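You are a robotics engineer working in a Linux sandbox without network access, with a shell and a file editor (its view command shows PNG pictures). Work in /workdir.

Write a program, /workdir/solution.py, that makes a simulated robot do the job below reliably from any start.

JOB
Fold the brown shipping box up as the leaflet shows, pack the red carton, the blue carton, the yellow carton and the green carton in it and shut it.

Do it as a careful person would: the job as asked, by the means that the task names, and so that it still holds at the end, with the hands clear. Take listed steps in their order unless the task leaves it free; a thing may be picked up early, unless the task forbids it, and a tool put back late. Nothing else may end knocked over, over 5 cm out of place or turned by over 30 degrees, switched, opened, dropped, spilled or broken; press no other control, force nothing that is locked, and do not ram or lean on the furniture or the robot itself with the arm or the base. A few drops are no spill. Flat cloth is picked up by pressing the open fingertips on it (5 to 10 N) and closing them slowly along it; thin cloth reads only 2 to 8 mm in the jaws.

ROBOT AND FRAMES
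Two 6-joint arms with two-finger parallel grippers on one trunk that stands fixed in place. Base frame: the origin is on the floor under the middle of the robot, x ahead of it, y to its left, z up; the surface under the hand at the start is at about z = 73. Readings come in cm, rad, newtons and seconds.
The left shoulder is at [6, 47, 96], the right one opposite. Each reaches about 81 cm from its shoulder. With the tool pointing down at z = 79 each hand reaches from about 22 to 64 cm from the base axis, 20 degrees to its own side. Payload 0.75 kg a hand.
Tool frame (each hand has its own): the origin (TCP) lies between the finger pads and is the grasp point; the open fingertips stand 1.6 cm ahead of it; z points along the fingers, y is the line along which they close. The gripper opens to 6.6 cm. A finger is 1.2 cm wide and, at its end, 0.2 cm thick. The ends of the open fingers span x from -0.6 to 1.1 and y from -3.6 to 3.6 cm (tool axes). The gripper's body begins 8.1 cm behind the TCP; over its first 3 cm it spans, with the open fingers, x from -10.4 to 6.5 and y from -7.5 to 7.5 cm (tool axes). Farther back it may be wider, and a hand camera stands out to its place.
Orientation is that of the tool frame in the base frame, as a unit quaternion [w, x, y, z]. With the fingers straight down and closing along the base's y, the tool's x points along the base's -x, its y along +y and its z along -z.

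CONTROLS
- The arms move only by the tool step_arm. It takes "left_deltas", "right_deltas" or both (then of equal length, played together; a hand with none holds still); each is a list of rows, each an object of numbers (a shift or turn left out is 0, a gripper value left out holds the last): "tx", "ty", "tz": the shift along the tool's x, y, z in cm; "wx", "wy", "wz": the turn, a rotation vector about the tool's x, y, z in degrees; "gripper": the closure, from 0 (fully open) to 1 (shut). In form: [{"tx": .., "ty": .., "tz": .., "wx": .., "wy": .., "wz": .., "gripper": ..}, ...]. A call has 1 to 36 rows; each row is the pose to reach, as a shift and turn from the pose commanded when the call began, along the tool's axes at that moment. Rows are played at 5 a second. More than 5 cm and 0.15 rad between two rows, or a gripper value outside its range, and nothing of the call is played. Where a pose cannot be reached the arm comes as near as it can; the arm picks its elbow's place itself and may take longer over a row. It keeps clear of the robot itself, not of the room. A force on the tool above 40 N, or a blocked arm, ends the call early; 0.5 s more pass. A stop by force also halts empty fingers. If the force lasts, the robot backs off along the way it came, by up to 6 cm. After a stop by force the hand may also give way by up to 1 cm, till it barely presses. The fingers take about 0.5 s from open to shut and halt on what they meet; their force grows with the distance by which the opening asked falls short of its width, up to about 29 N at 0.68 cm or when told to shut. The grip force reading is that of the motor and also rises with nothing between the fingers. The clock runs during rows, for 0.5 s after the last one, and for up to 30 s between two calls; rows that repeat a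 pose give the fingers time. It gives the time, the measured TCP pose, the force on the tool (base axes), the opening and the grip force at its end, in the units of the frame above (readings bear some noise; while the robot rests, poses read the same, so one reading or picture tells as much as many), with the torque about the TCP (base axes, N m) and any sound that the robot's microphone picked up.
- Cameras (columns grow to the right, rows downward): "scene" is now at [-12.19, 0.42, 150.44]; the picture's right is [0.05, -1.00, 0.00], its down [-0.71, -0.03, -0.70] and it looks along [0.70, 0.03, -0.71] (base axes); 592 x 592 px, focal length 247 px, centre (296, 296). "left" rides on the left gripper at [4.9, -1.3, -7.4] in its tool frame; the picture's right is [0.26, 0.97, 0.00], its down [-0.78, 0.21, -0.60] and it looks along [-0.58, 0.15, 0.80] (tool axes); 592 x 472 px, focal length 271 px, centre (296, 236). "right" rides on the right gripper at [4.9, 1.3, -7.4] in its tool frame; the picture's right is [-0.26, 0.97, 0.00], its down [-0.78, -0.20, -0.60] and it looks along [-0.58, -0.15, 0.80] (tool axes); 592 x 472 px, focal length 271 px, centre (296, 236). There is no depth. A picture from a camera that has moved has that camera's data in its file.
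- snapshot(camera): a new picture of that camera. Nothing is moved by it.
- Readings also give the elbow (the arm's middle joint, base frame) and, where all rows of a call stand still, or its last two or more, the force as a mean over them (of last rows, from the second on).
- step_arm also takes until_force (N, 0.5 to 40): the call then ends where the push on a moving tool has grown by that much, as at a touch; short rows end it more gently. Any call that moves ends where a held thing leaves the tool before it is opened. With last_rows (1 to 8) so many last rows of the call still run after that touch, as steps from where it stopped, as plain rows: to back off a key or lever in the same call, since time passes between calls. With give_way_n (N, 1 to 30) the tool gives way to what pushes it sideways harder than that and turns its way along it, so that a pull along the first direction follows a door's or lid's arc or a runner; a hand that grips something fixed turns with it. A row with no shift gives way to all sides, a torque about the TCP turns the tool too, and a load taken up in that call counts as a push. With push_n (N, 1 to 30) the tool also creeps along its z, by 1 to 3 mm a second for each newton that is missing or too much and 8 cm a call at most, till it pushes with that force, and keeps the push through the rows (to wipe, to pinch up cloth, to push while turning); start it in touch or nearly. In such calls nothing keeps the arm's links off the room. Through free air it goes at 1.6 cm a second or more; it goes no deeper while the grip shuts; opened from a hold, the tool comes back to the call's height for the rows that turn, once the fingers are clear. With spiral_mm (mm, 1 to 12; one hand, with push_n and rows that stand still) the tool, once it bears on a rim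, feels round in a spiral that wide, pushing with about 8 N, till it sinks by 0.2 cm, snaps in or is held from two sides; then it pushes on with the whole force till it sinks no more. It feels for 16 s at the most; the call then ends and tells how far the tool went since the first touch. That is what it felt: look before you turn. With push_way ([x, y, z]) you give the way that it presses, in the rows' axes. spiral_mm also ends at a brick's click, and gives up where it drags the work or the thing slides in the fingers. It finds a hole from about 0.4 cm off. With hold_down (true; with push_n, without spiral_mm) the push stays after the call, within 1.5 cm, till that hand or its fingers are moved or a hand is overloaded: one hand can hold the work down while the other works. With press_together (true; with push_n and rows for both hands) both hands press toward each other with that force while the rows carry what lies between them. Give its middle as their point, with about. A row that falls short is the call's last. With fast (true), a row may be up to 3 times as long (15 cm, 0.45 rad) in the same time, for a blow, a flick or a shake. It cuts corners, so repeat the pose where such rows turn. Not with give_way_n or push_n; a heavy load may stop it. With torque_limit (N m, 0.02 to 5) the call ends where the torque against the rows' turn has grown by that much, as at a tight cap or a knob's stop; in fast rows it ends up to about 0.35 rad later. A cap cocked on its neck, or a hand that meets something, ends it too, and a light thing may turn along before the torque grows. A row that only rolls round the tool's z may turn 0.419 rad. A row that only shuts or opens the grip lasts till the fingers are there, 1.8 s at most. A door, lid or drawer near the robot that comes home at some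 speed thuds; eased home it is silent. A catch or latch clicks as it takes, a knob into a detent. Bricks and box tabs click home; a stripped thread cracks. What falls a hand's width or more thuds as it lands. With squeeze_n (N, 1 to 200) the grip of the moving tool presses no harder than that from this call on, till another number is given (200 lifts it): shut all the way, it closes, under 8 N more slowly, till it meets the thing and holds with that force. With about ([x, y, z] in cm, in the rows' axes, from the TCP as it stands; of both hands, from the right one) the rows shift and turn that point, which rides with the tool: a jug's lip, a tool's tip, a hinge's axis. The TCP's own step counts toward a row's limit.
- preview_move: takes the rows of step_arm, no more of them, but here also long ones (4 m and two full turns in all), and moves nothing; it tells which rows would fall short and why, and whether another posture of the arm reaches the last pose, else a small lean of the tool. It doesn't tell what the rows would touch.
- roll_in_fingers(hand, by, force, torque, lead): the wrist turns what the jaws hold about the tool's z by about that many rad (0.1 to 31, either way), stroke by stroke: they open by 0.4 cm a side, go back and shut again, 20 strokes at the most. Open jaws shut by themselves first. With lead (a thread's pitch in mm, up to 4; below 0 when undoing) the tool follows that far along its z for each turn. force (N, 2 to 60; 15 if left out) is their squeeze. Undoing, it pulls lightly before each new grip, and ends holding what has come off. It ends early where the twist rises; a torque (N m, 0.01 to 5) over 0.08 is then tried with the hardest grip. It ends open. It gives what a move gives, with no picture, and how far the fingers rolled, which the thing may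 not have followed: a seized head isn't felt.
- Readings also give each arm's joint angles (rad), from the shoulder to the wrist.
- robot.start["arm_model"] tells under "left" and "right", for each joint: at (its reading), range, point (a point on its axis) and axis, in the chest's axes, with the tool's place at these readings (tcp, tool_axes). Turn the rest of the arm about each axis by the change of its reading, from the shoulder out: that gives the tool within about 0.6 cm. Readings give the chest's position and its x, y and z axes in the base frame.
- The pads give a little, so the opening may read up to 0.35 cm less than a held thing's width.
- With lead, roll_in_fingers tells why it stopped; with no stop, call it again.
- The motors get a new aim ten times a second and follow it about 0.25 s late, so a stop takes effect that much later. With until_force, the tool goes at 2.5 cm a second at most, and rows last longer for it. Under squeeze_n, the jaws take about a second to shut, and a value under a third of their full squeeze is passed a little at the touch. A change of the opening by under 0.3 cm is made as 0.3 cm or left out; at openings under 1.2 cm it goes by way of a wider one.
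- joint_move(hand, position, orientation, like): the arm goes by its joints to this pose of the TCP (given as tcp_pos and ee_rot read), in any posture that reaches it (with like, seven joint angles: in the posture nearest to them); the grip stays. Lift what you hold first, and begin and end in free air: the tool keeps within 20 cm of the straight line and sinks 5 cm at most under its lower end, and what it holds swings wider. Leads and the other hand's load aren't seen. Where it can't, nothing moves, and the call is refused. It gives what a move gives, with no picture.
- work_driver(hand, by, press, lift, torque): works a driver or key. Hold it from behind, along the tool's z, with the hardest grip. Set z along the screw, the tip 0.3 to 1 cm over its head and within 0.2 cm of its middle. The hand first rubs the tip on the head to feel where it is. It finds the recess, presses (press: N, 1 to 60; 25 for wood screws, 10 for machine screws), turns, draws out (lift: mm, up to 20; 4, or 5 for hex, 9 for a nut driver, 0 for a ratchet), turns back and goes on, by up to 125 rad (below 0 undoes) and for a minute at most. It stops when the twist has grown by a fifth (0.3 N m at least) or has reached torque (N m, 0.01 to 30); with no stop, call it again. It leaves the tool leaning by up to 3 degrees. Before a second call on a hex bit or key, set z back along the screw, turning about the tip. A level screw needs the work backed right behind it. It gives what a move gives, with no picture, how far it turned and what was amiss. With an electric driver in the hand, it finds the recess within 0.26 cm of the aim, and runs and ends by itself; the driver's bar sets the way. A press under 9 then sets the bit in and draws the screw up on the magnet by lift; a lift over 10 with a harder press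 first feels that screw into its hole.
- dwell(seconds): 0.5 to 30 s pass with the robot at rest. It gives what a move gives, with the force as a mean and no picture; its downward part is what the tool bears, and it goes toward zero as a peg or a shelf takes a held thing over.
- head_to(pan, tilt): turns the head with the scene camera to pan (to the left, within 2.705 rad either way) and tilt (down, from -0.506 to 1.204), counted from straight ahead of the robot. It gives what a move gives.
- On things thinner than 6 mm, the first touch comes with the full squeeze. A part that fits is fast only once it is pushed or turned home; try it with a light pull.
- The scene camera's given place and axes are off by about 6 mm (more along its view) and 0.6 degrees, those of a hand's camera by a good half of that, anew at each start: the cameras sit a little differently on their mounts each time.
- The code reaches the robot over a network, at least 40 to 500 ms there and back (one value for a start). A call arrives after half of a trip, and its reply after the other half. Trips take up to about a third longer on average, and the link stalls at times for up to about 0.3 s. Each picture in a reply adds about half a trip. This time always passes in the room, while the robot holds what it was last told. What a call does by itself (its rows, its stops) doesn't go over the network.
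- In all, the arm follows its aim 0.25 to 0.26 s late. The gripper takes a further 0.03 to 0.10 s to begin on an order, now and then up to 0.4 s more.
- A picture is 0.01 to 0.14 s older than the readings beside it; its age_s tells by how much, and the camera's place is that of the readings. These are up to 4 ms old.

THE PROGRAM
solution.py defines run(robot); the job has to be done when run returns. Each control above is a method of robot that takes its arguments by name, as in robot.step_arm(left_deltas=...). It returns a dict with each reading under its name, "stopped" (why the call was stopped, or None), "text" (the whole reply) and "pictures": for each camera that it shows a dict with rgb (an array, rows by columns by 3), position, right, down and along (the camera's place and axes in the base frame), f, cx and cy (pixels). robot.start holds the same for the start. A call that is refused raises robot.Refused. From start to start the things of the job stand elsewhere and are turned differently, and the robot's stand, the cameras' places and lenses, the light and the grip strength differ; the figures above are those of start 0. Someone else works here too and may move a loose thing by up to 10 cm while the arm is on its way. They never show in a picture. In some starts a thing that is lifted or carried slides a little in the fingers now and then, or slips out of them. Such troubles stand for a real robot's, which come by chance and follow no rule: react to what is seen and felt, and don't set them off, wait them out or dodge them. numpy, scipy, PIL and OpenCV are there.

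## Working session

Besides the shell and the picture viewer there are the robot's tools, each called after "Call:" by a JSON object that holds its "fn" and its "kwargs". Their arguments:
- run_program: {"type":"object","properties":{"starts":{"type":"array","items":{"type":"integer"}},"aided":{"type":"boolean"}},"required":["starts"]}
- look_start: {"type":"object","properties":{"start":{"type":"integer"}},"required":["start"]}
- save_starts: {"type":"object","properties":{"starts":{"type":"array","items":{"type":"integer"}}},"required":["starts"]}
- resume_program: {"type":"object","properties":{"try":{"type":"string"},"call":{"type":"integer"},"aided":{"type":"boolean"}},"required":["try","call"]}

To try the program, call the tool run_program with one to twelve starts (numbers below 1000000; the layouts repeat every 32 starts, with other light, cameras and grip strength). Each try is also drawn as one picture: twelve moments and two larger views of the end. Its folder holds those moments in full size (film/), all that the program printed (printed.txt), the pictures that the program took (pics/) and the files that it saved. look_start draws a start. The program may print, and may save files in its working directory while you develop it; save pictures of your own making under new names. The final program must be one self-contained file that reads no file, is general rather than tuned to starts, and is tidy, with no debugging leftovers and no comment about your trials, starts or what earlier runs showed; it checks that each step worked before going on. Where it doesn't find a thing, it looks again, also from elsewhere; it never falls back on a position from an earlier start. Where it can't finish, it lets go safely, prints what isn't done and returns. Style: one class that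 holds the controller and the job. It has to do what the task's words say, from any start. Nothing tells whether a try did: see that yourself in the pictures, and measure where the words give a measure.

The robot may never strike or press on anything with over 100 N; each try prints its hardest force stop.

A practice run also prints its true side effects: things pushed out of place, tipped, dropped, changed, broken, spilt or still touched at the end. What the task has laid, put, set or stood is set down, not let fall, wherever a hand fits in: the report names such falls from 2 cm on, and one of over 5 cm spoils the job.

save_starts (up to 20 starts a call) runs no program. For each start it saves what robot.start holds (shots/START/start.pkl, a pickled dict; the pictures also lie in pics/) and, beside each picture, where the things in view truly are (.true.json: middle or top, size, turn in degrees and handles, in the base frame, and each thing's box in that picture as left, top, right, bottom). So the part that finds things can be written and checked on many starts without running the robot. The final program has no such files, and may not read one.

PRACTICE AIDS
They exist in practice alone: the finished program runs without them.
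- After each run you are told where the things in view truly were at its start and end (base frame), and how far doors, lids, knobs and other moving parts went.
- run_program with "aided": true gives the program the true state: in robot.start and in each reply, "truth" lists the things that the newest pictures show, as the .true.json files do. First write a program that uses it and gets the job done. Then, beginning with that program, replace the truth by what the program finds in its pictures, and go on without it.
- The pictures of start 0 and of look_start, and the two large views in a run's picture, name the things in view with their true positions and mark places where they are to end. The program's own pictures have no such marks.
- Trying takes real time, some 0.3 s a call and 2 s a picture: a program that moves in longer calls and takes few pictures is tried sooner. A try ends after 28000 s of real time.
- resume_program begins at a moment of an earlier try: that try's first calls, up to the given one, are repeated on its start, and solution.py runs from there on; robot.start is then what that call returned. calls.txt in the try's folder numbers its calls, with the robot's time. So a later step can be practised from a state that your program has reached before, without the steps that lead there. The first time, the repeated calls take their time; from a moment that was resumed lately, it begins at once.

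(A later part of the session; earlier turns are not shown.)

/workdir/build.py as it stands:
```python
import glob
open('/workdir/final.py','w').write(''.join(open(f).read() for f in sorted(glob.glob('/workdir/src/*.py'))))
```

View /workdir/v.png

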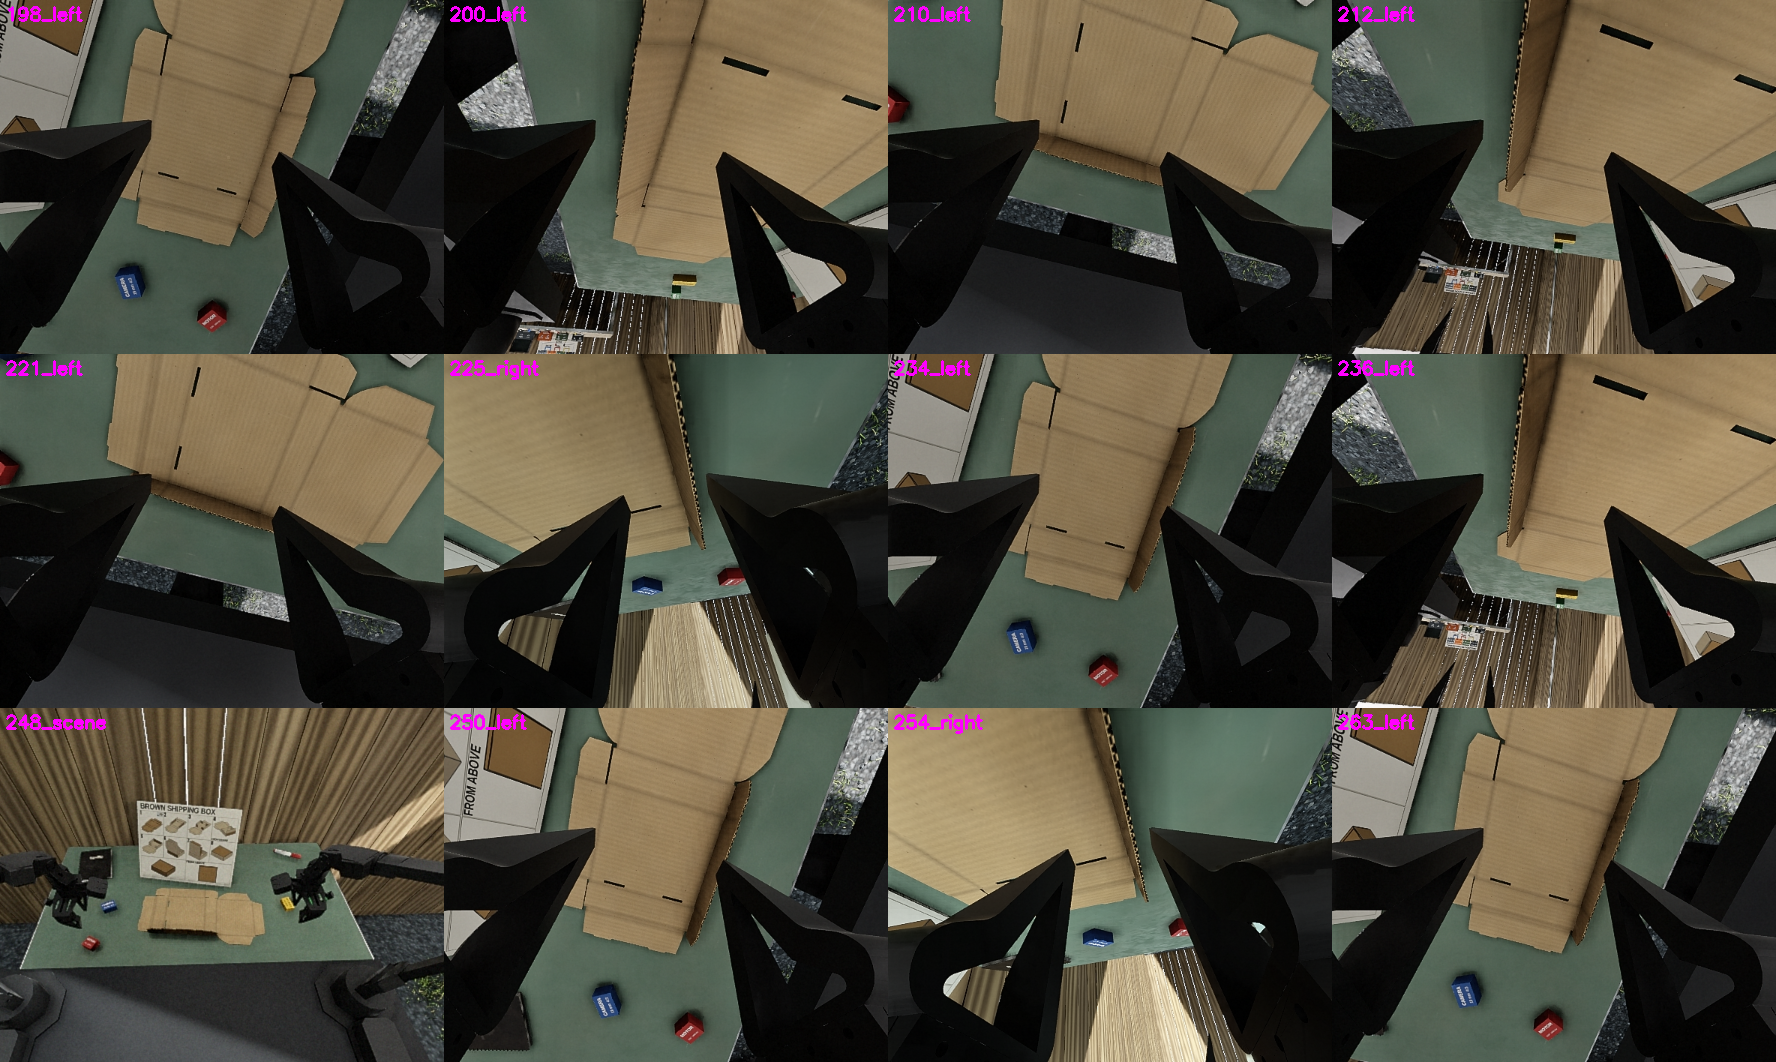

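```bash
cd /workdir; python3 build.py; awk 'length>120{print FILENAME": "FNR": "length}' final.py; cp final.py solution.py; cp final.py final_089.py
```

```text
(no output)
```

Call:
{"fn": "run_program", "kwargs": {"starts": [92,77,110,113,115,116,118,119,120,123,125,108]}}

```text
start 92: the program ran to its end; ended at 1796 s after 718 calls; force stops 0; side effects: none; picture: runs/089_start92/film.png
truly, at the start (base frame, cm): brown shipping box middle [34.1, 13.1, 73.1], turned 173.0 degrees; red carton middle [58.8, 28.0, 74.2], turned -98.0 degrees; brown shipping box inside top [34.1, 12.9, 73.3], turned 173.0 degrees; blue carton middle [39.1, 38.1, 74.2], turned 64.0 degrees; yellow carton middle [24.3, -29.4, 73.9], turned -106.0 degrees; green carton middle [53.9, -21.9, 74.1], turned -16.0 degrees; brown shipping box inner wall middle [36.0, 29.0, 73.1], turned to -0.0 degrees (shut 90.0, open 0.0); brown shipping box left front ear middle [47.4, 22.3, 73.1], turned to -0.0 degrees (shut 90.0, open 0.0); brown shipping box wall top middle [35.7, 26.3, 73.1], turned to -0.0 degrees (shut 90.0, open 0.0); brown shipping box lid middle [31.6, -7.4, 73.1], turned to 0.0 degrees (shut 90.0, open 0.0); brown shipping box front wall middle [35.4, 23.6, 73.1], turned to -0.0 degrees (shut 90.0, open 0.0); brown shipping box lid flap middle [30.5, -16.9, 73.1], turned to 0.0 degrees (shut 90.0, open 0.0); brown shipping box left lid wing middle [42.5, -9.0, 73.1], turned to 0.0 degrees (shut 90.0, open 0.0); brown shipping box back wall middle [32.8, 2.6, 73.1], turned to -0.0 degrees (shut 90.0, open 0.0); brown shipping box left back ear middle [44.8, 1.2, 73.1], turned to 0.0 degrees (shut 90.0, open 0.0); brown shipping box left side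 middle [46.1, 11.6, 73.1], turned to 0.0 degrees (shut 90.0, open 0.0)
truly, at the end (base frame, cm): brown shipping box middle [39.7, 15.1, 73.1], turned -178.0 degrees; brown shipping box inside top [39.7, 14.9, 73.3], turned -178.0 degrees; brown shipping box wall top middle [39.4, 22.9, 78.0], turned to 90.1 degrees (shut 90.0, open 0.0); brown shipping box front wall middle [39.4, 23.2, 75.6], turned to 89.4 degrees (shut 90.0, open 0.0); brown shipping box inner wall middle [39.4, 22.5, 75.6], turned to 89.1 degrees (shut 90.0, open 0.0); brown shipping box lid flap middle [39.4, 22.1, 75.3], turned to 86.1 degrees (shut 90.0, open 0.0); brown shipping box right side middle [30.1, 14.6, 75.6], turned to 89.5 degrees (shut 90.0, open 0.0); brown shipping box right lid wing middle [30.7, 14.3, 75.8], turned to 96.1 degrees (shut 90.0, open 0.0); brown shipping box lid middle [39.8, 14.4, 77.6], turned to 93.8 degrees (shut 90.0, open 0.0); brown shipping box left side middle [49.4, 15.5, 75.6], turned to 89.5 degrees (shut 90.0, open 0.0); brown shipping box back wall middle [40.1, 6.8, 75.6], turned to 88.7 degrees (shut 90.0, open 0.0)
truly, parts that move: brown shipping box inner wall turns from 90 (shut) to 0 (open) degrees: -0 at the start, -0 to 105.6 on the way, 89.1 at the end; brown shipping box left front ear turns from 90 (shut) to 0 (open) degrees: -0 at the start, -21 to 153.1 on the way, 89.6 at the end; brown shipping box wall top turns from 90 (shut) to 0 (open) degrees: -0 at the start, -0 to 97.6 on the way, 90.1 at the end; brown shipping box lid turns from 90 (shut) to 0 (open) degrees: 0 at the start, -0.4 to 93.8 on the way, 93.8 at the end; brown shipping box front wall turns from 90 (shut) to 0 (open) degrees: -0 at the start, -0.1 to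 90.5 on the way, 89.4 at the end; brown shipping box lid flap turns from 90 (shut) to 0 (open) degrees: 0 at the start, 0 to 102.9 on the way, 86.1 at the end; brown shipping box left lid wing turns from 90 (shut) to 0 (open) degrees: 0 at the start, 0 to 171.1 on the way, 96 at the end; brown shipping box back wall turns from 90 (shut) to 0 (open) degrees: -0 at the start, -0.7 to 90.5 on the way, 88.7 at the end
raising the near wall: the box is not where it was
The box is folded, packed and shut.

start 77: the program ran to its end; ended at 1620 s after 737 calls; force stops 1, the hardest at 40 N; side effects: none; picture: runs/089_start77/film.png
truly, at the start (base frame, cm): brown shipping box middle [40.1, -0.6, 73.1], turned 149.0 degrees; red carton middle [36.8, 33.7, 74.2], turned -141.0 degrees; brown shipping box inside top [40.0, -0.7, 73.3], turned 149.0 degrees; blue carton middle [45.5, 38.3, 74.2], turned 155.0 degrees; yellow carton middle [61.2, -25.0, 73.9], turned -129.0 degrees; green carton middle [48.0, -41.1, 74.1], turned 155.0 degrees; brown shipping box left back ear middle [45.0, -15.8, 73.1], turned to 0.0 degrees (shut 90.0, open 0.0); brown shipping box back wall middle [34.7, -9.7, 73.1], turned to -0.0 degrees (shut 90.0, open 0.0); brown shipping box left lid wing middle [38.8, -24.2, 73.1], turned to 0.0 degrees (shut 90.0, open 0.0); brown shipping box lid middle [29.5, -18.3, 73.1], turned to -0.0 degrees (shut 90.0, open 0.0); brown shipping box left side middle [50.5, -6.8, 73.1], turned to 0.0 degrees (shut 90.0, open 0.0); brown shipping box right front ear middle [35.3, 14.8, 73.1], turned to -0.0 degrees (shut 90.0, open 0.0); brown shipping box right back ear middle [24.4, -3.4, 73.1], turned to 0.0 degrees (shut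 90.0, open 0.0); brown shipping box lid flap middle [24.6, -26.5, 73.1], turned to 0.0 degrees (shut 90.0, open 0.0); brown shipping box inner wall middle [48.3, 13.2, 73.1], turned to -0.0 degrees (shut 90.0, open 0.0); brown shipping box right lid wing middle [19.9, -12.9, 73.1], turned to 0.0 degrees (shut 90.0, open 0.0)
truly, at the end (base frame, cm): brown shipping box middle [40.3, 17.0, 73.1], turned -177.0 degrees; brown shipping box wall top middle [39.9, 24.8, 78.0], turned to 89.2 degrees (shut 90.0, open 0.0); brown shipping box front wall middle [39.9, 25.2, 75.6], turned to 89.4 degrees (shut 90.0, open 0.0); brown shipping box lid flap middle [40.0, 24.0, 76.1], turned to 87.5 degrees (shut 90.0, open 0.0); brown shipping box inner wall middle [40.0, 24.5, 75.6], turned to 89.9 degrees (shut 90.0, open 0.0); brown shipping box right lid wing middle [31.2, 16.2, 76.2], turned to 92.7 degrees (shut 90.0, open 0.0); brown shipping box right side middle [30.6, 16.6, 75.6], turned to 89.2 degrees (shut 90.0, open 0.0); brown shipping box lid middle [40.3, 16.3, 78.0], turned to 92.0 degrees (shut 90.0, open 0.0); brown shipping box left side middle [50.0, 17.4, 75.6], turned to 89.2 degrees (shut 90.0, open 0.0); brown shipping box back wall middle [40.7, 8.7, 75.6], turned to 87.3 degrees (shut 90.0, open 0.0)
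truly, parts that move: brown shipping box left back ear turns from 90 (shut) to 0 (open) degrees: 0 at the start, -32.2 to 150.9 on the way, 89.4 at the end; brown shipping box back wall turns from 90 (shut) to 0 (open) degrees: -0 at the start, -0.7 to 90.5 on the way, 87.3 at the end; brown shipping box left lid wing turns from 90 (shut) to 0 (open) degrees: 0 at the start, 0 to 172 on the way, 95.4 at the end; brown shipping box lid turns from 90 (shut) to 0 (open) degrees: -0 at the start, -0.4 to 92 on the way, 92 at the end; brown shipping box left side turns from 90 (shut) to 0 (open) degrees: 0 at the start, 0 to 149.2 on the way, 89.2 at the end; brown shipping box right front ear turns from 90 (shut) to 0 (open) degrees: -0 at the start, -29 to 153.7 on the way, 89.6 at the end; brown shipping box right back ear turns from 90 (shut) to 0 (open) degrees: 0 at the start, -29.3 to 154.7 on the way, 89.4 at the end; brown shipping box lid flap turns from 90 (shut) to 0 (open) degrees: 0 at the start, 0 to 99.5 on the way, 87.5 at the end
raising the near wall: stopped in row 11 (left hand): the force on the tool passed its limit at 40 N (the readings are from after the stop); the commanded pose is now the measured one
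rolling the front wall: the box is not where it was
The box is folded, packed and shut.

start 110: the program ran to its end; ended at 1458 s after 594 calls; force stops 1, the hardest at 40 N; side effects: none; picture: runs/089_start110/film.png
truly, at the start (base frame, cm): brown shipping box middle [46.5, -1.1, 73.1], turned -164.0 degrees; red carton middle [38.3, 36.0, 74.2], turned 62.0 degrees; brown shipping box inside top [46.6, -1.3, 73.3], turned -164.0 degrees; blue carton middle [47.1, 40.1, 74.2], turned 139.0 degrees; yellow carton middle [35.0, -36.2, 73.9], turned -103.0 degrees; green carton middle [50.9, -39.5, 74.1], turned -27.0 degrees; brown shipping box inner wall middle [42.2, 14.3, 73.1], turned to 0.0 degrees (shut 90.0, open 0.0); brown shipping box wall top middle [42.9, 11.7, 73.1], turned to -0.0 degrees (shut 90.0, open 0.0); brown shipping box front wall middle [43.7, 9.1, 73.1], turned to -0.0 degrees (shut 90.0, open 0.0); brown shipping box right front ear middle [32.0, 6.0, 73.1], turned to -0.0 degrees (shut 90.0, open 0.0); brown shipping box left front ear middle [55.2, 12.5, 73.1], turned to -0.0 degrees (shut 90.0, open 0.0); brown shipping box right lid wing middle [41.5, -24.3, 73.1], turned to 0.0 degrees (shut 90.0, open 0.0); brown shipping box right back ear middle [37.8, -14.5, 73.1], turned to 0.0 degrees (shut 90.0, open 0.0); brown shipping box right side middle [34.9, -4.4, 73.1], turned to 0.0 degrees (shut 90.0, open 0.0); brown shipping box lid middle [52.1, -21.0, 73.1], turned to 0.0 degrees (shut 90.0, open 0.0); brown shipping box back wall middle [49.4, -11.3, 73.1], turned to -0.0 degrees (shut 90.0, open 0.0)
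truly, at the end (base frame, cm): brown shipping box middle [39.9, 15.8, 73.1], turned -177.0 degrees; brown shipping box inside top [39.9, 15.6, 73.3], turned -177.0 degrees; brown shipping box wall top middle [39.4, 23.7, 78.0], turned to 88.9 degrees (shut 90.0, open 0.0); brown shipping box front wall middle [39.4, 24.0, 75.6], turned to 89.4 degrees (shut 90.0, open 0.0); brown shipping box inner wall middle [39.5, 23.3, 75.6], turned to 90.3 degrees (shut 90.0, open 0.0); brown shipping box lid flap middle [39.5, 22.9, 75.3], turned to 86.6 degrees (shut 90.0, open 0.0); brown shipping box right side middle [30.2, 15.3, 75.6], turned to 89.5 degrees (shut 90.0, open 0.0); brown shipping box right lid wing middle [30.9, 15.0, 75.8], turned to 94.7 degrees (shut 90.0, open 0.0); brown shipping box lid middle [39.9, 15.2, 77.6], turned to 93.4 degrees (shut 90.0, open 0.0); brown shipping box left side middle [49.5, 16.4, 75.6], turned to 89.5 degrees (shut 90.0, open 0.0); brown shipping box back wall middle [40.4, 7.6, 75.6], turned to 89.0 degrees (shut 90.0, open 0.0)
truly, parts that move: brown shipping box inner wall turns from 90 (shut) to 0 (open) degrees: 0 at the start, 0 to 109.2 on the way, 90.3 at the end; brown shipping box wall top turns from 90 (shut) to 0 (open) degrees: -0 at the start, -0 to 98.1 on the way, 88.9 at the end; brown shipping box front wall turns from 90 (shut) to 0 (open) degrees: -0 at the start, -0.1 to 90.5 on the way, 89.4 at the end; brown shipping box right front ear turns from 90 (shut) to 0 (open) degrees: -0 at the start, -22.4 to 153.6 on the way, 89.6 at the end; brown shipping box left front ear turns from 90 (shut) to 0 (open) degrees: -0 at the start, -25.3 to 153.4 on the way, 89.6 at the end; brown shipping box right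 lid wing turns from 90 (shut) to 0 (open) degrees: 0 at the start, 0 to 170.4 on the way, 94.7 at the end; brown shipping box right back ear turns from 90 (shut) to 0 (open) degrees: 0 at the start, -22.7 to 153.4 on the way, 89.8 at the end; brown shipping box right side turns from 90 (shut) to 0 (open) degrees: 0 at the start, 0 to 145.9 on the way, 89.5 at the end
raising the near wall: stopped in row 15 (left hand): the force on the tool passed its limit at 40 N (the readings are from after the stop); the commanded pose is now the measured one
The box is folded, packed and shut.

start 113: the program ran to its end; ended at 1496 s after 625 calls; force stops 0; side effects: none; picture: runs/089_start113/film.png
truly, at the start (base frame, cm): brown shipping box middle [44.6, 0.8, 73.1], turned -162.0 degrees; red carton middle [33.4, 40.8, 74.2], turned 139.0 degrees; brown shipping box inside top [44.7, 0.6, 73.3], turned -162.0 degrees; blue carton middle [51.1, 37.3, 74.2], turned -75.0 degrees; yellow carton middle [33.5, -23.9, 73.9], turned 76.0 degrees; green carton middle [52.5, -38.6, 74.1], turned -172.0 degrees; brown shipping box inner wall middle [39.7, 16.0, 73.1], turned to 0.0 degrees (shut 90.0, open 0.0); brown shipping box wall top middle [40.5, 13.4, 73.1], turned to -0.0 degrees (shut 90.0, open 0.0); brown shipping box right back ear middle [36.4, -12.9, 73.1], turned to 0.0 degrees (shut 90.0, open 0.0); brown shipping box front wall middle [41.4, 10.8, 73.1], turned to -0.0 degrees (shut 90.0, open 0.0); brown shipping box left front ear middle [52.8, 14.7, 73.1], turned to -0.0 degrees (shut 90.0, open 0.0); brown shipping box right side middle [33.1, -2.9, 73.1], turned to 0.0 degrees (shut 90.0, open 0.0); brown shipping box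 right lid wing middle [40.6, -22.5, 73.1], turned to 0.0 degrees (shut 90.0, open 0.0); brown shipping box back wall middle [47.9, -9.3, 73.1], turned to -0.0 degrees (shut 90.0, open 0.0); brown shipping box right front ear middle [29.9, 7.3, 73.1], turned to -0.0 degrees (shut 90.0, open 0.0); brown shipping box lid middle [51.0, -18.9, 73.1], turned to 0.0 degrees (shut 90.0, open 0.0)
truly, at the end (base frame, cm): brown shipping box middle [39.7, 15.3, 73.1], turned -178.0 degrees; brown shipping box inside top [39.7, 15.2, 73.3], turned -178.0 degrees; brown shipping box wall top middle [39.5, 23.2, 78.0], turned to 88.8 degrees (shut 90.0, open 0.0); brown shipping box front wall middle [39.5, 23.5, 75.6], turned to 89.4 degrees (shut 90.0, open 0.0); brown shipping box inner wall middle [39.5, 22.8, 75.6], turned to 90.4 degrees (shut 90.0, open 0.0); brown shipping box lid flap middle [39.5, 22.4, 75.3], turned to 86.5 degrees (shut 90.0, open 0.0); brown shipping box right side middle [30.1, 15.0, 75.6], turned to 89.5 degrees (shut 90.0, open 0.0); brown shipping box right lid wing middle [30.7, 14.7, 75.8], turned to 94.5 degrees (shut 90.0, open 0.0); brown shipping box lid middle [39.8, 14.8, 77.6], turned to 93.5 degrees (shut 90.0, open 0.0); brown shipping box left side middle [49.4, 15.7, 75.6], turned to 89.5 degrees (shut 90.0, open 0.0); brown shipping box back wall middle [40.0, 7.1, 75.6], turned to 89.0 degrees (shut 90.0, open 0.0)
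truly, parts that move: brown shipping box inner wall turns from 90 (shut) to 0 (open) degrees: 0 at the start, 0 to 108.9 on the way, 90.4 at the end; brown shipping box wall top turns from 90 (shut) to 0 (open) degrees: -0 at the start, -0 to 97.4 on the way, 88.8 at the end; brown shipping box right back ear turns from 90 (shut) to 0 (open) degrees: 0 at the start, -26.5 to 154 on the way, 89.5 at the end; brown shipping box front wall turns from 90 (shut) to 0 (open) degrees: -0 at the start, -0.1 to 90.5 on the way, 89.4 at the end; brown shipping box left front ear turns from 90 (shut) to 0 (open) degrees: -0 at the start, -39.7 to 153.2 on the way, 89.6 at the end; brown shipping box right side turns from 90 (shut) to 0 (open) degrees: 0 at the start, 0 to 147.2 on the way, 89.5 at the end; brown shipping box right lid wing turns from 90 (shut) to 0 (open) degrees: 0 at the start, 0 to 170.3 on the way, 94.5 at the end; brown shipping box back wall turns from 90 (shut) to 0 (open) degrees: -0 at the start, -0.9 to 90.5 on the way, 89 at the end
The box is folded, packed and shut.

start 115: the program ran to its end; ended at 1452 s after 625 calls; force stops 0; side effects: none; picture: runs/089_start115/film.png
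truly, at the start (base frame, cm): brown shipping box middle [43.7, 4.8, 73.1], turned 177.0 degrees; red carton middle [42.2, 36.3, 74.2], turned 32.0 degrees; brown shipping box inside top [43.7, 4.7, 73.3], turned 177.0 degrees; blue carton middle [65.3, 25.1, 74.2], turned -71.0 degrees; yellow carton middle [44.5, -30.3, 73.9], turned 152.0 degrees; green carton middle [40.3, -38.5, 74.1], turned -9.0 degrees; brown shipping box right front ear middle [32.3, 16.2, 73.1], turned to -0.0 degrees (shut 90.0, open 0.0); brown shipping box right side middle [31.7, 5.5, 73.1], turned to 0.0 degrees (shut 90.0, open 0.0); brown shipping box front wall middle [44.3, 15.4, 73.1], turned to -0.0 degrees (shut 90.0, open 0.0); brown shipping box wall top middle [44.5, 18.1, 73.1], turned to -0.0 degrees (shut 90.0, open 0.0); brown shipping box inner wall middle [44.6, 20.8, 73.1], turned to -0.0 degrees (shut 90.0, open 0.0); brown shipping box right back ear middle [31.1, -5.0, 73.1], turned to 0.0 degrees (shut 90.0, open 0.0); brown shipping box right lid wing middle [31.6, -15.5, 73.1], turned to 0.0 degrees (shut 90.0, open 0.0); brown shipping box back wall middle [43.2, -5.7, 73.1], turned to -0.0 degrees (shut 90.0, open 0.0); brown shipping box lid middle [42.6, -15.8, 73.1], turned to 0.0 degrees (shut 90.0, open 0.0); brown shipping box left front ear middle [56.4, 14.9, 73.1], turned to -0.0 degrees (shut 90.0, open 0.0)
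truly, at the end (base frame, cm): brown shipping box inside top [39.8, 15.3, 73.3], turned -178.0 degrees; brown shipping box wall top middle [39.4, 23.3, 78.0], turned to 89.1 degrees (shut 90.0, open 0.0); brown shipping box front wall middle [39.4, 23.6, 75.6], turned to 89.4 degrees (shut 90.0, open 0.0); brown shipping box inner wall middle [39.5, 22.9, 75.6], turned to 90.0 degrees (shut 90.0, open 0.0); brown shipping box lid flap middle [39.5, 22.6, 75.3], turned to 87.9 degrees (shut 90.0, open 0.0); brown shipping box right side middle [30.1, 15.1, 75.6], turned to 89.4 degrees (shut 90.0, open 0.0); brown shipping box right lid wing middle [30.7, 14.8, 75.8], turned to 94.2 degrees (shut 90.0, open 0.0); brown shipping box lid middle [39.8, 15.0, 77.6], turned to 92.3 degrees (shut 90.0, open 0.0); brown shipping box left side middle [49.4, 15.9, 75.6], turned to 89.4 degrees (shut 90.0, open 0.0); brown shipping box back wall middle [40.1, 7.3, 75.6], turned to 90.2 degrees (shut 90.0, open 0.0)
truly, parts that move: brown shipping box right front ear turns from 90 (shut) to 0 (open) degrees: -0 at the start, -35 to 154.3 on the way, 89.6 at the end; brown shipping box right side turns from 90 (shut) to 0 (open) degrees: 0 at the start, 0 to 150 on the way, 89.4 at the end; brown shipping box front wall turns from 90 (shut) to 0 (open) degrees: -0 at the start, -0.1 to 90.5 on the way, 89.4 at the end; brown shipping box wall top turns from 90 (shut) to 0 (open) degrees: -0 at the start, -0 to 97.7 on the way, 89.1 at the end; brown shipping box inner wall turns from 90 (shut) to 0 (open) degrees: -0 at the start, -0 to 109.5 on the way, 90 at the end; brown shipping box right back ear turns from 90 (shut) to 0 (open) degrees: 0 at the start, -35.4 to 154.4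 on the way, 89.7 at the end; brown shipping box right lid wing turns from 90 (shut) to 0 (open) degrees: 0 at the start, 0 to 169.8 on the way, 94.2 at the end; brown shipping box back wall turns from 90 (shut) to 0 (open) degrees: -0 at the start, -1.2 to 90.5 on the way, 90.2 at the end
The box is folded, packed and shut.

start 116: the program ran to its end; ended at 1544 s after 703 calls; force stops 0; side effects: none; picture: runs/089_start116/film.png
truly, at the start (base frame, cm): brown shipping box middle [42.7, 3.6, 73.1], turned 151.0 degrees; red carton middle [40.2, 30.0, 74.2], turned 46.0 degrees; brown shipping box inside top [42.7, 3.4, 73.3], turned 151.0 degrees; blue carton middle [59.1, 35.9, 74.2], turned 15.0 degrees; yellow carton middle [42.0, -36.7, 73.9], turned -47.0 degrees; green carton middle [54.2, -32.2, 74.1], turned -170.0 degrees; brown shipping box right front ear middle [37.4, 18.8, 73.1], turned to -0.0 degrees (shut 90.0, open 0.0); brown shipping box right side middle [32.2, 9.5, 73.1], turned to 0.0 degrees (shut 90.0, open 0.0); brown shipping box lid middle [32.7, -14.4, 73.1], turned to -0.0 degrees (shut 90.0, open 0.0); brown shipping box front wall middle [47.9, 12.8, 73.1], turned to -0.0 degrees (shut 90.0, open 0.0); brown shipping box wall top middle [49.2, 15.2, 73.1], turned to -0.0 degrees (shut 90.0, open 0.0); brown shipping box inner wall middle [50.5, 17.6, 73.1], turned to -0.0 degrees (shut 90.0, open 0.0); brown shipping box back wall middle [37.6, -5.6, 73.1], turned to -0.0 degrees (shut 90.0, open 0.0); brown shipping box right lid wing middle [22.9, -9.3, 73.1], turned to 0.0 degrees (shut 90.0, open 0.0); brown shipping box lid flap middle [28.0, -22.8, 73.1], turned to 0.0 degrees (shut 90.0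, open 0.0); brown shipping box left lid wing middle [42.2, -20.1, 73.1], turned to 0.0 degrees (shut 90.0, open 0.0)
truly, at the end (base frame, cm): brown shipping box middle [39.7, 15.3, 73.1], turned -177.0 degrees; brown shipping box inside top [39.7, 15.1, 73.3], turned -177.0 degrees; brown shipping box wall top middle [39.3, 23.2, 78.0], turned to 88.7 degrees (shut 90.0, open 0.0); brown shipping box front wall middle [39.2, 23.5, 75.6], turned to 89.4 degrees (shut 90.0, open 0.0); brown shipping box inner wall middle [39.3, 22.8, 75.6], turned to 90.5 degrees (shut 90.0, open 0.0); brown shipping box lid flap middle [39.3, 22.4, 75.3], turned to 86.0 degrees (shut 90.0, open 0.0); brown shipping box right side middle [30.0, 14.8, 75.6], turned to 89.5 degrees (shut 90.0, open 0.0); brown shipping box right lid wing middle [30.6, 14.4, 75.8], turned to 91.2 degrees (shut 90.0, open 0.0); brown shipping box lid middle [39.7, 14.7, 77.6], turned to 93.9 degrees (shut 90.0, open 0.0); brown shipping box left side middle [49.3, 15.8, 75.6], turned to 89.5 degrees (shut 90.0, open 0.0); brown shipping box back wall middle [40.1, 7.1, 75.6], turned to 88.5 degrees (shut 90.0, open 0.0)
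truly, parts that move: brown shipping box right front ear turns from 90 (shut) to 0 (open) degrees: -0 at the start, -33.5 to 153.7 on the way, 89.6 at the end; brown shipping box right side turns from 90 (shut) to 0 (open) degrees: 0 at the start, 0 to 149.4 on the way, 89.5 at the end; brown shipping box lid turns from 90 (shut) to 0 (open) degrees: -0 at the start, -2 to 93.9 on the way, 93.9 at the end; brown shipping box front wall turns from 90 (shut) to 0 (open) degrees: -0 at the start, -0.1 to 90.5 on the way, 89.4 at the end; brown shipping box wall top turns from 90 (shut) to 0 (open) degrees: -0 at the start, -0 to 97.3 on the way, 88.7 at the end; brown shipping box inner wall turns from 90 (shut) to 0 (open) degrees: -0 at the start, -0 to 110.3 on the way, 90.5 at the end; brown shipping box back wall turns from 90 (shut) to 0 (open) degrees: -0 at the start, -0.6 to 90.5 on the way, 88.5 at the end; brown shipping box right lid wing turns from 90 (shut) to 0 (open) degrees: 0 at the start, 0 to 163.4 on the way, 91.2 at the end
The box is folded, packed and shut.

start 118: the program ran to its end; ended at 1406 s after 604 calls; force stops 0; side effects: none; picture: runs/089_start118/film.png
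truly, at the start (base frame, cm): brown shipping box middle [42.4, 2.3, 73.1], turned -178.0 degrees; red carton middle [41.9, 44.0, 74.2], turned 2.0 degrees; brown shipping box inside top [42.5, 2.1, 73.3], turned -178.0 degrees; blue carton middle [46.2, 32.8, 74.2], turned -158.0 degrees; yellow carton middle [67.9, -30.0, 73.9], turned -132.0 degrees; green carton middle [40.8, -40.7, 74.1], turned -46.0 degrees; brown shipping box inner wall middle [41.8, 18.3, 73.1], turned to 0.0 degrees (shut 90.0, open 0.0); brown shipping box right back ear middle [30.9, -8.8, 73.1], turned to 0.0 degrees (shut 90.0, open 0.0); brown shipping box wall top middle [41.9, 15.6, 73.1], turned to -0.0 degrees (shut 90.0, open 0.0); brown shipping box right lid wing middle [32.3, -19.1, 73.1], turned to 0.0 degrees (shut 90.0, open 0.0); brown shipping box front wall middle [42.0, 12.8, 73.1], turned to -0.0 degrees (shut 90.0, open 0.0); brown shipping box back wall middle [42.9, -8.3, 73.1], turned to -0.0 degrees (shut 90.0, open 0.0); brown shipping box lid middle [43.3, -18.3, 73.1], turned to 0.0 degrees (shut 90.0, open 0.0); brown shipping box right front ear middle [29.9, 12.5, 73.1], turned to -0.0 degrees (shut 90.0, open 0.0); brown shipping box right side middle [30.4, 1.8, 73.1], turned to 0.0 degrees (shut 90.0, open 0.0); brown shipping box left front ear middle [54.0, 13.5, 73.1], turned to -0.0 degrees (shut 90.0, open 0.0)
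truly, at the end (base frame, cm): brown shipping box middle [39.7, 15.4, 73.1], turned -178.0 degrees; brown shipping box inside top [39.7, 15.3, 73.3], turned -178.0 degrees; brown shipping box wall top middle [39.4, 23.3, 78.0], turned to 89.6 degrees (shut 90.0, open 0.0); brown shipping box front wall middle [39.4, 23.6, 75.6], turned to 89.4 degrees (shut 90.0, open 0.0); brown shipping box inner wall middle [39.4, 22.9, 75.6], turned to 89.5 degrees (shut 90.0, open 0.0); brown shipping box lid flap middle [39.4, 22.4, 75.6], turned to 85.8 degrees (shut 90.0, open 0.0); brown shipping box right side middle [30.0, 15.1, 75.6], turned to 89.6 degrees (shut 90.0, open 0.0); brown shipping box right lid wing middle [30.7, 14.7, 75.9], turned to 95.2 degrees (shut 90.0, open 0.0); brown shipping box lid middle [39.7, 14.7, 77.7], turned to 93.9 degrees (shut 90.0, open 0.0); brown shipping box left side middle [49.3, 15.8, 75.6], turned to 89.5 degrees (shut 90.0, open 0.0); brown shipping box back wall middle [40.0, 7.2, 75.6], turned to 87.5 degrees (shut 90.0, open 0.0)
truly, parts that move: brown shipping box inner wall turns from 90 (shut) to 0 (open) degrees: 0 at the start, 0 to 105.5 on the way, 89.5 at the end; brown shipping box right back ear turns from 90 (shut) to 0 (open) degrees: 0 at the start, -27.8 to 154.2 on the way, 89.7 at the end; brown shipping box wall top turns from 90 (shut) to 0 (open) degrees: -0 at the start, -0 to 97 on the way, 89.6 at the end; brown shipping box right lid wing turns from 90 (shut) to 0 (open) degrees: 0 at the start, 0 to 170.1 on the way, 95.2 at the end; brown shipping box front wall turns from 90 (shut) to 0 (open) degrees: -0 at the start, -0.1 to 90.5 on the way, 89.4 at the end; brown shipping box back wall turns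 from 90 (shut) to 0 (open) degrees: -0 at the start, -1.2 to 90.5 on the way, 87.5 at the end; brown shipping box lid turns from 90 (shut) to 0 (open) degrees: 0 at the start, -0.4 to 93.9 on the way, 93.9 at the end; brown shipping box right front ear turns from 90 (shut) to 0 (open) degrees: -0 at the start, -27.8 to 153.9 on the way, 89.6 at the end
The box is folded, packed and shut.

start 119: the program ran to its end; ended at 1544 s after 668 calls; force stops 0; side effects: none; picture: runs/089_start119/film.png
truly, at the start (base frame, cm): brown shipping box middle [47.8, 15.9, 73.1], turned 167.0 degrees; red carton middle [42.8, 44.7, 74.2], turned 150.0 degrees; brown shipping box inside top [47.8, 15.8, 73.3], turned 167.0 degrees; blue carton middle [57.4, 42.3, 74.2], turned -68.0 degrees; yellow carton middle [44.9, -27.3, 73.9], turned -102.0 degrees; green carton middle [63.7, -24.3, 74.1], turned 155.0 degrees; brown shipping box right side middle [36.1, 18.7, 73.1], turned to 0.0 degrees (shut 90.0, open 0.0); brown shipping box right front ear middle [38.5, 29.1, 73.1], turned to -0.0 degrees (shut 90.0, open 0.0); brown shipping box right lid wing middle [32.3, -1.9, 73.1], turned to 0.0 degrees (shut 90.0, open 0.0); brown shipping box right back ear middle [33.7, 8.4, 73.1], turned to 0.0 degrees (shut 90.0, open 0.0); brown shipping box front wall middle [50.2, 26.2, 73.1], turned to -0.0 degrees (shut 90.0, open 0.0); brown shipping box wall top middle [50.9, 28.9, 73.1], turned to -0.0 degrees (shut 90.0, open 0.0); brown shipping box inner wall middle [51.5, 31.5, 73.1], turned to 0.0 degrees (shut 90.0, open 0.0); brown shipping box lid middle [43.1, -4.2, 73.1], turned to 0.0 degrees (shut 90.0, open 0.0); brown shipping box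 lid flap middle [40.9, -13.5, 73.1], turned to 0.0 degrees (shut 90.0, open 0.0); brown shipping box back wall middle [45.4, 5.6, 73.1], turned to -0.0 degrees (shut 90.0, open 0.0)
truly, at the end (base frame, cm): brown shipping box middle [39.3, 14.9, 73.1], turned -177.0 degrees; brown shipping box inside top [39.3, 14.7, 73.3], turned -177.0 degrees; brown shipping box wall top middle [38.9, 22.8, 78.0], turned to 89.2 degrees (shut 90.0, open 0.0); brown shipping box front wall middle [38.9, 23.1, 75.6], turned to 89.4 degrees (shut 90.0, open 0.0); brown shipping box inner wall middle [38.9, 22.4, 75.6], turned to 89.9 degrees (shut 90.0, open 0.0); brown shipping box lid flap middle [38.9, 22.0, 75.4], turned to 86.0 degrees (shut 90.0, open 0.0); brown shipping box right side middle [29.6, 14.5, 75.6], turned to 89.6 degrees (shut 90.0, open 0.0); brown shipping box right lid wing middle [30.2, 14.1, 75.8], turned to 94.3 degrees (shut 90.0, open 0.0); brown shipping box lid middle [39.3, 14.3, 77.6], turned to 93.9 degrees (shut 90.0, open 0.0); brown shipping box left side middle [48.9, 15.3, 75.6], turned to 89.6 degrees (shut 90.0, open 0.0); brown shipping box back wall middle [39.6, 6.7, 75.6], turned to 88.5 degrees (shut 90.0, open 0.0)
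truly, parts that move: brown shipping box right side turns from 90 (shut) to 0 (open) degrees: 0 at the start, 0 to 149.8 on the way, 89.6 at the end; brown shipping box right front ear turns from 90 (shut) to 0 (open) degrees: -0 at the start, -35.3 to 153.6 on the way, 89.6 at the end; brown shipping box right lid wing turns from 90 (shut) to 0 (open) degrees: 0 at the start, 0 to 170.3 on the way, 94.3 at the end; brown shipping box right back ear turns from 90 (shut) to 0 (open) degrees: 0 at the start, -35.7 to 154.3 on the way, 90.4 at the end; brown shipping box front wall turns from 90 (shut) to 0 (open) degrees: -0 at the start, -0.3 to 90.5 on the way, 89.4 at the end; brown shipping box wall top turns from 90 (shut) to 0 (open) degrees: -0 at the start, -0 to 97.1 on the way, 89.2 at the end; brown shipping box inner wall turns from 90 (shut) to 0 (open) degrees: 0 at the start, 0 to 110 on the way, 89.9 at the end; brown shipping box lid turns from 90 (shut) to 0 (open) degrees: 0 at the start, -2 to 93.9 on the way, 93.9 at the end
The box is folded, packed and shut.

start 120: the program ran to its end; ended at 281 s after 85 calls; force stops 0; side effects: none; picture: runs/089_start120/film.png
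truly, at the start (base frame, cm): brown shipping box middle [45.3, 8.3, 73.1], turned 168.0 degrees; red carton middle [40.0, 32.8, 74.2], turned 179.0 degrees; brown shipping box inside top [45.3, 8.1, 73.3], turned 168.0 degrees; blue carton middle [30.5, 40.2, 74.2], turned 108.0 degrees; yellow carton middle [45.4, -32.6, 73.9], turned 139.0 degrees; green carton middle [36.1, -31.8, 74.1], turned -164.0 degrees; brown shipping box right front ear middle [35.7, 21.3, 73.1], turned to -0.0 degrees (shut 90.0, open 0.0); brown shipping box right lid wing middle [30.2, -9.9, 73.1], turned to 0.0 degrees (shut 90.0, open 0.0); brown shipping box lid middle [41.1, -11.9, 73.1], turned to 0.0 degrees (shut 90.0, open 0.0); brown shipping box wall top middle [48.1, 21.3, 73.1], turned to -0.0 degrees (shut 90.0, open 0.0); brown shipping box right side middle [33.5, 10.8, 73.1], turned to 0.0 degrees (shut 90.0, open 0.0); brown shipping box inner wall middle [48.6, 24.0, 73.1], turned to 0.0 degrees (shut 90.0, open 0.0); brown shipping box front wall middle [47.5, 18.6, 73.1], turned to -0.0 degrees (shut 90.0, open 0.0); brown shipping box lid flap middle [39.1, -21.3, 73.1], turned to 0.0 degrees (shut 90.0, open 0.0); brown shipping box right back ear middle [31.4, 0.5, 73.1], turned to 0.0 degrees (shut 90.0, open 0.0); brown shipping box back wall middle [43.1, -2.1, 73.1], turned to -0.0 degrees (shut 90.0, open 0.0)
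truly, at the end (base frame, cm): brown shipping box middle [45.3, 8.3, 73.1], turned 168.0 degrees; red carton middle [40.0, 32.8, 74.2], turned 179.0 degrees; brown shipping box inside top [45.3, 8.1, 73.3], turned 168.0 degrees; blue carton middle [30.5, 40.2, 74.2], turned 108.0 degrees; yellow carton middle [45.4, -32.6, 73.9], turned 139.0 degrees; green carton middle [36.1, -31.8, 74.1], turned -164.0 degrees; brown shipping box right front ear middle [35.7, 21.3, 73.1], turned to -0.0 degrees (shut 90.0, open 0.0); brown shipping box lid flap middle [39.1, -21.3, 73.1], turned to 0.0 degrees (shut 90.0, open 0.0); brown shipping box inner wall middle [48.6, 24.0, 73.1], turned to 0.0 degrees (shut 90.0, open 0.0); brown shipping box wall top middle [48.1, 21.3, 73.1], turned to -0.0 degrees (shut 90.0, open 0.0); brown shipping box front wall middle [47.5, 18.6, 73.1], turned to -0.0 degrees (shut 90.0, open 0.0); brown shipping box right side middle [33.5, 10.8, 73.1], turned to 0.0 degrees (shut 90.0, open 0.0); brown shipping box right lid wing middle [30.2, -9.9, 73.1], turned to 0.0 degrees (shut 90.0, open 0.0); brown shipping box lid middle [41.1, -11.9, 73.1], turned to 0.0 degrees (shut 90.0, open 0.0); brown shipping box left lid wing middle [51.8, -14.5, 73.1], turned to 0.0 degrees (shut 90.0, open 0.0); brown shipping box right back ear middle [31.4, 0.5, 73.1], turned to 0.0 degrees (shut 90.0, open 0.0)
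truly, parts that move: brown shipping box right front ear turns from 90 (shut) to 0 (open) degrees: -0 at the start, -0 to -0 on the way, -0 at the end; brown shipping box right lid wing turns from 90 (shut) to 0 (open) degrees: 0 at the start, 0 to 0 on the way, 0 at the end; brown shipping box lid turns from 90 (shut) to 0 (open) degrees: 0 at the start, 0 to 0 on the way, 0 at the end; brown shipping box wall top turns from 90 (shut) to 0 (open) degrees: -0 at the start, -0 to -0 on the way, -0 at the end; brown shipping box right side turns from 90 (shut) to 0 (open) degrees: 0 at the start, 0 to 0 on the way, 0 at the end; brown shipping box inner wall turns from 90 (shut) to 0 (open) degrees: 0 at the start, 0 to 0 on the way, 0 at the end; brown shipping box front wall turns from 90 (shut) to 0 (open) degrees: -0 at the start, -0 to -0 on the way, -0 at the end; brown shipping box lid flap turns from 90 (shut) to 0 (open) degrees: 0 at the start, 0 to 0 on the way, 0 at the end
Stopped, as the views of the flat box do not agree. Not done: making room, raising the side walls, folding the ears in, rolling the front wall, folding the wings and the flap, packing the cartons, shutting the lid.

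start 123: the program ran to its end; ended at 1534 s after 689 calls; force stops 1, the hardest at 40 N; side effects: none; picture: runs/089_start123/film.png
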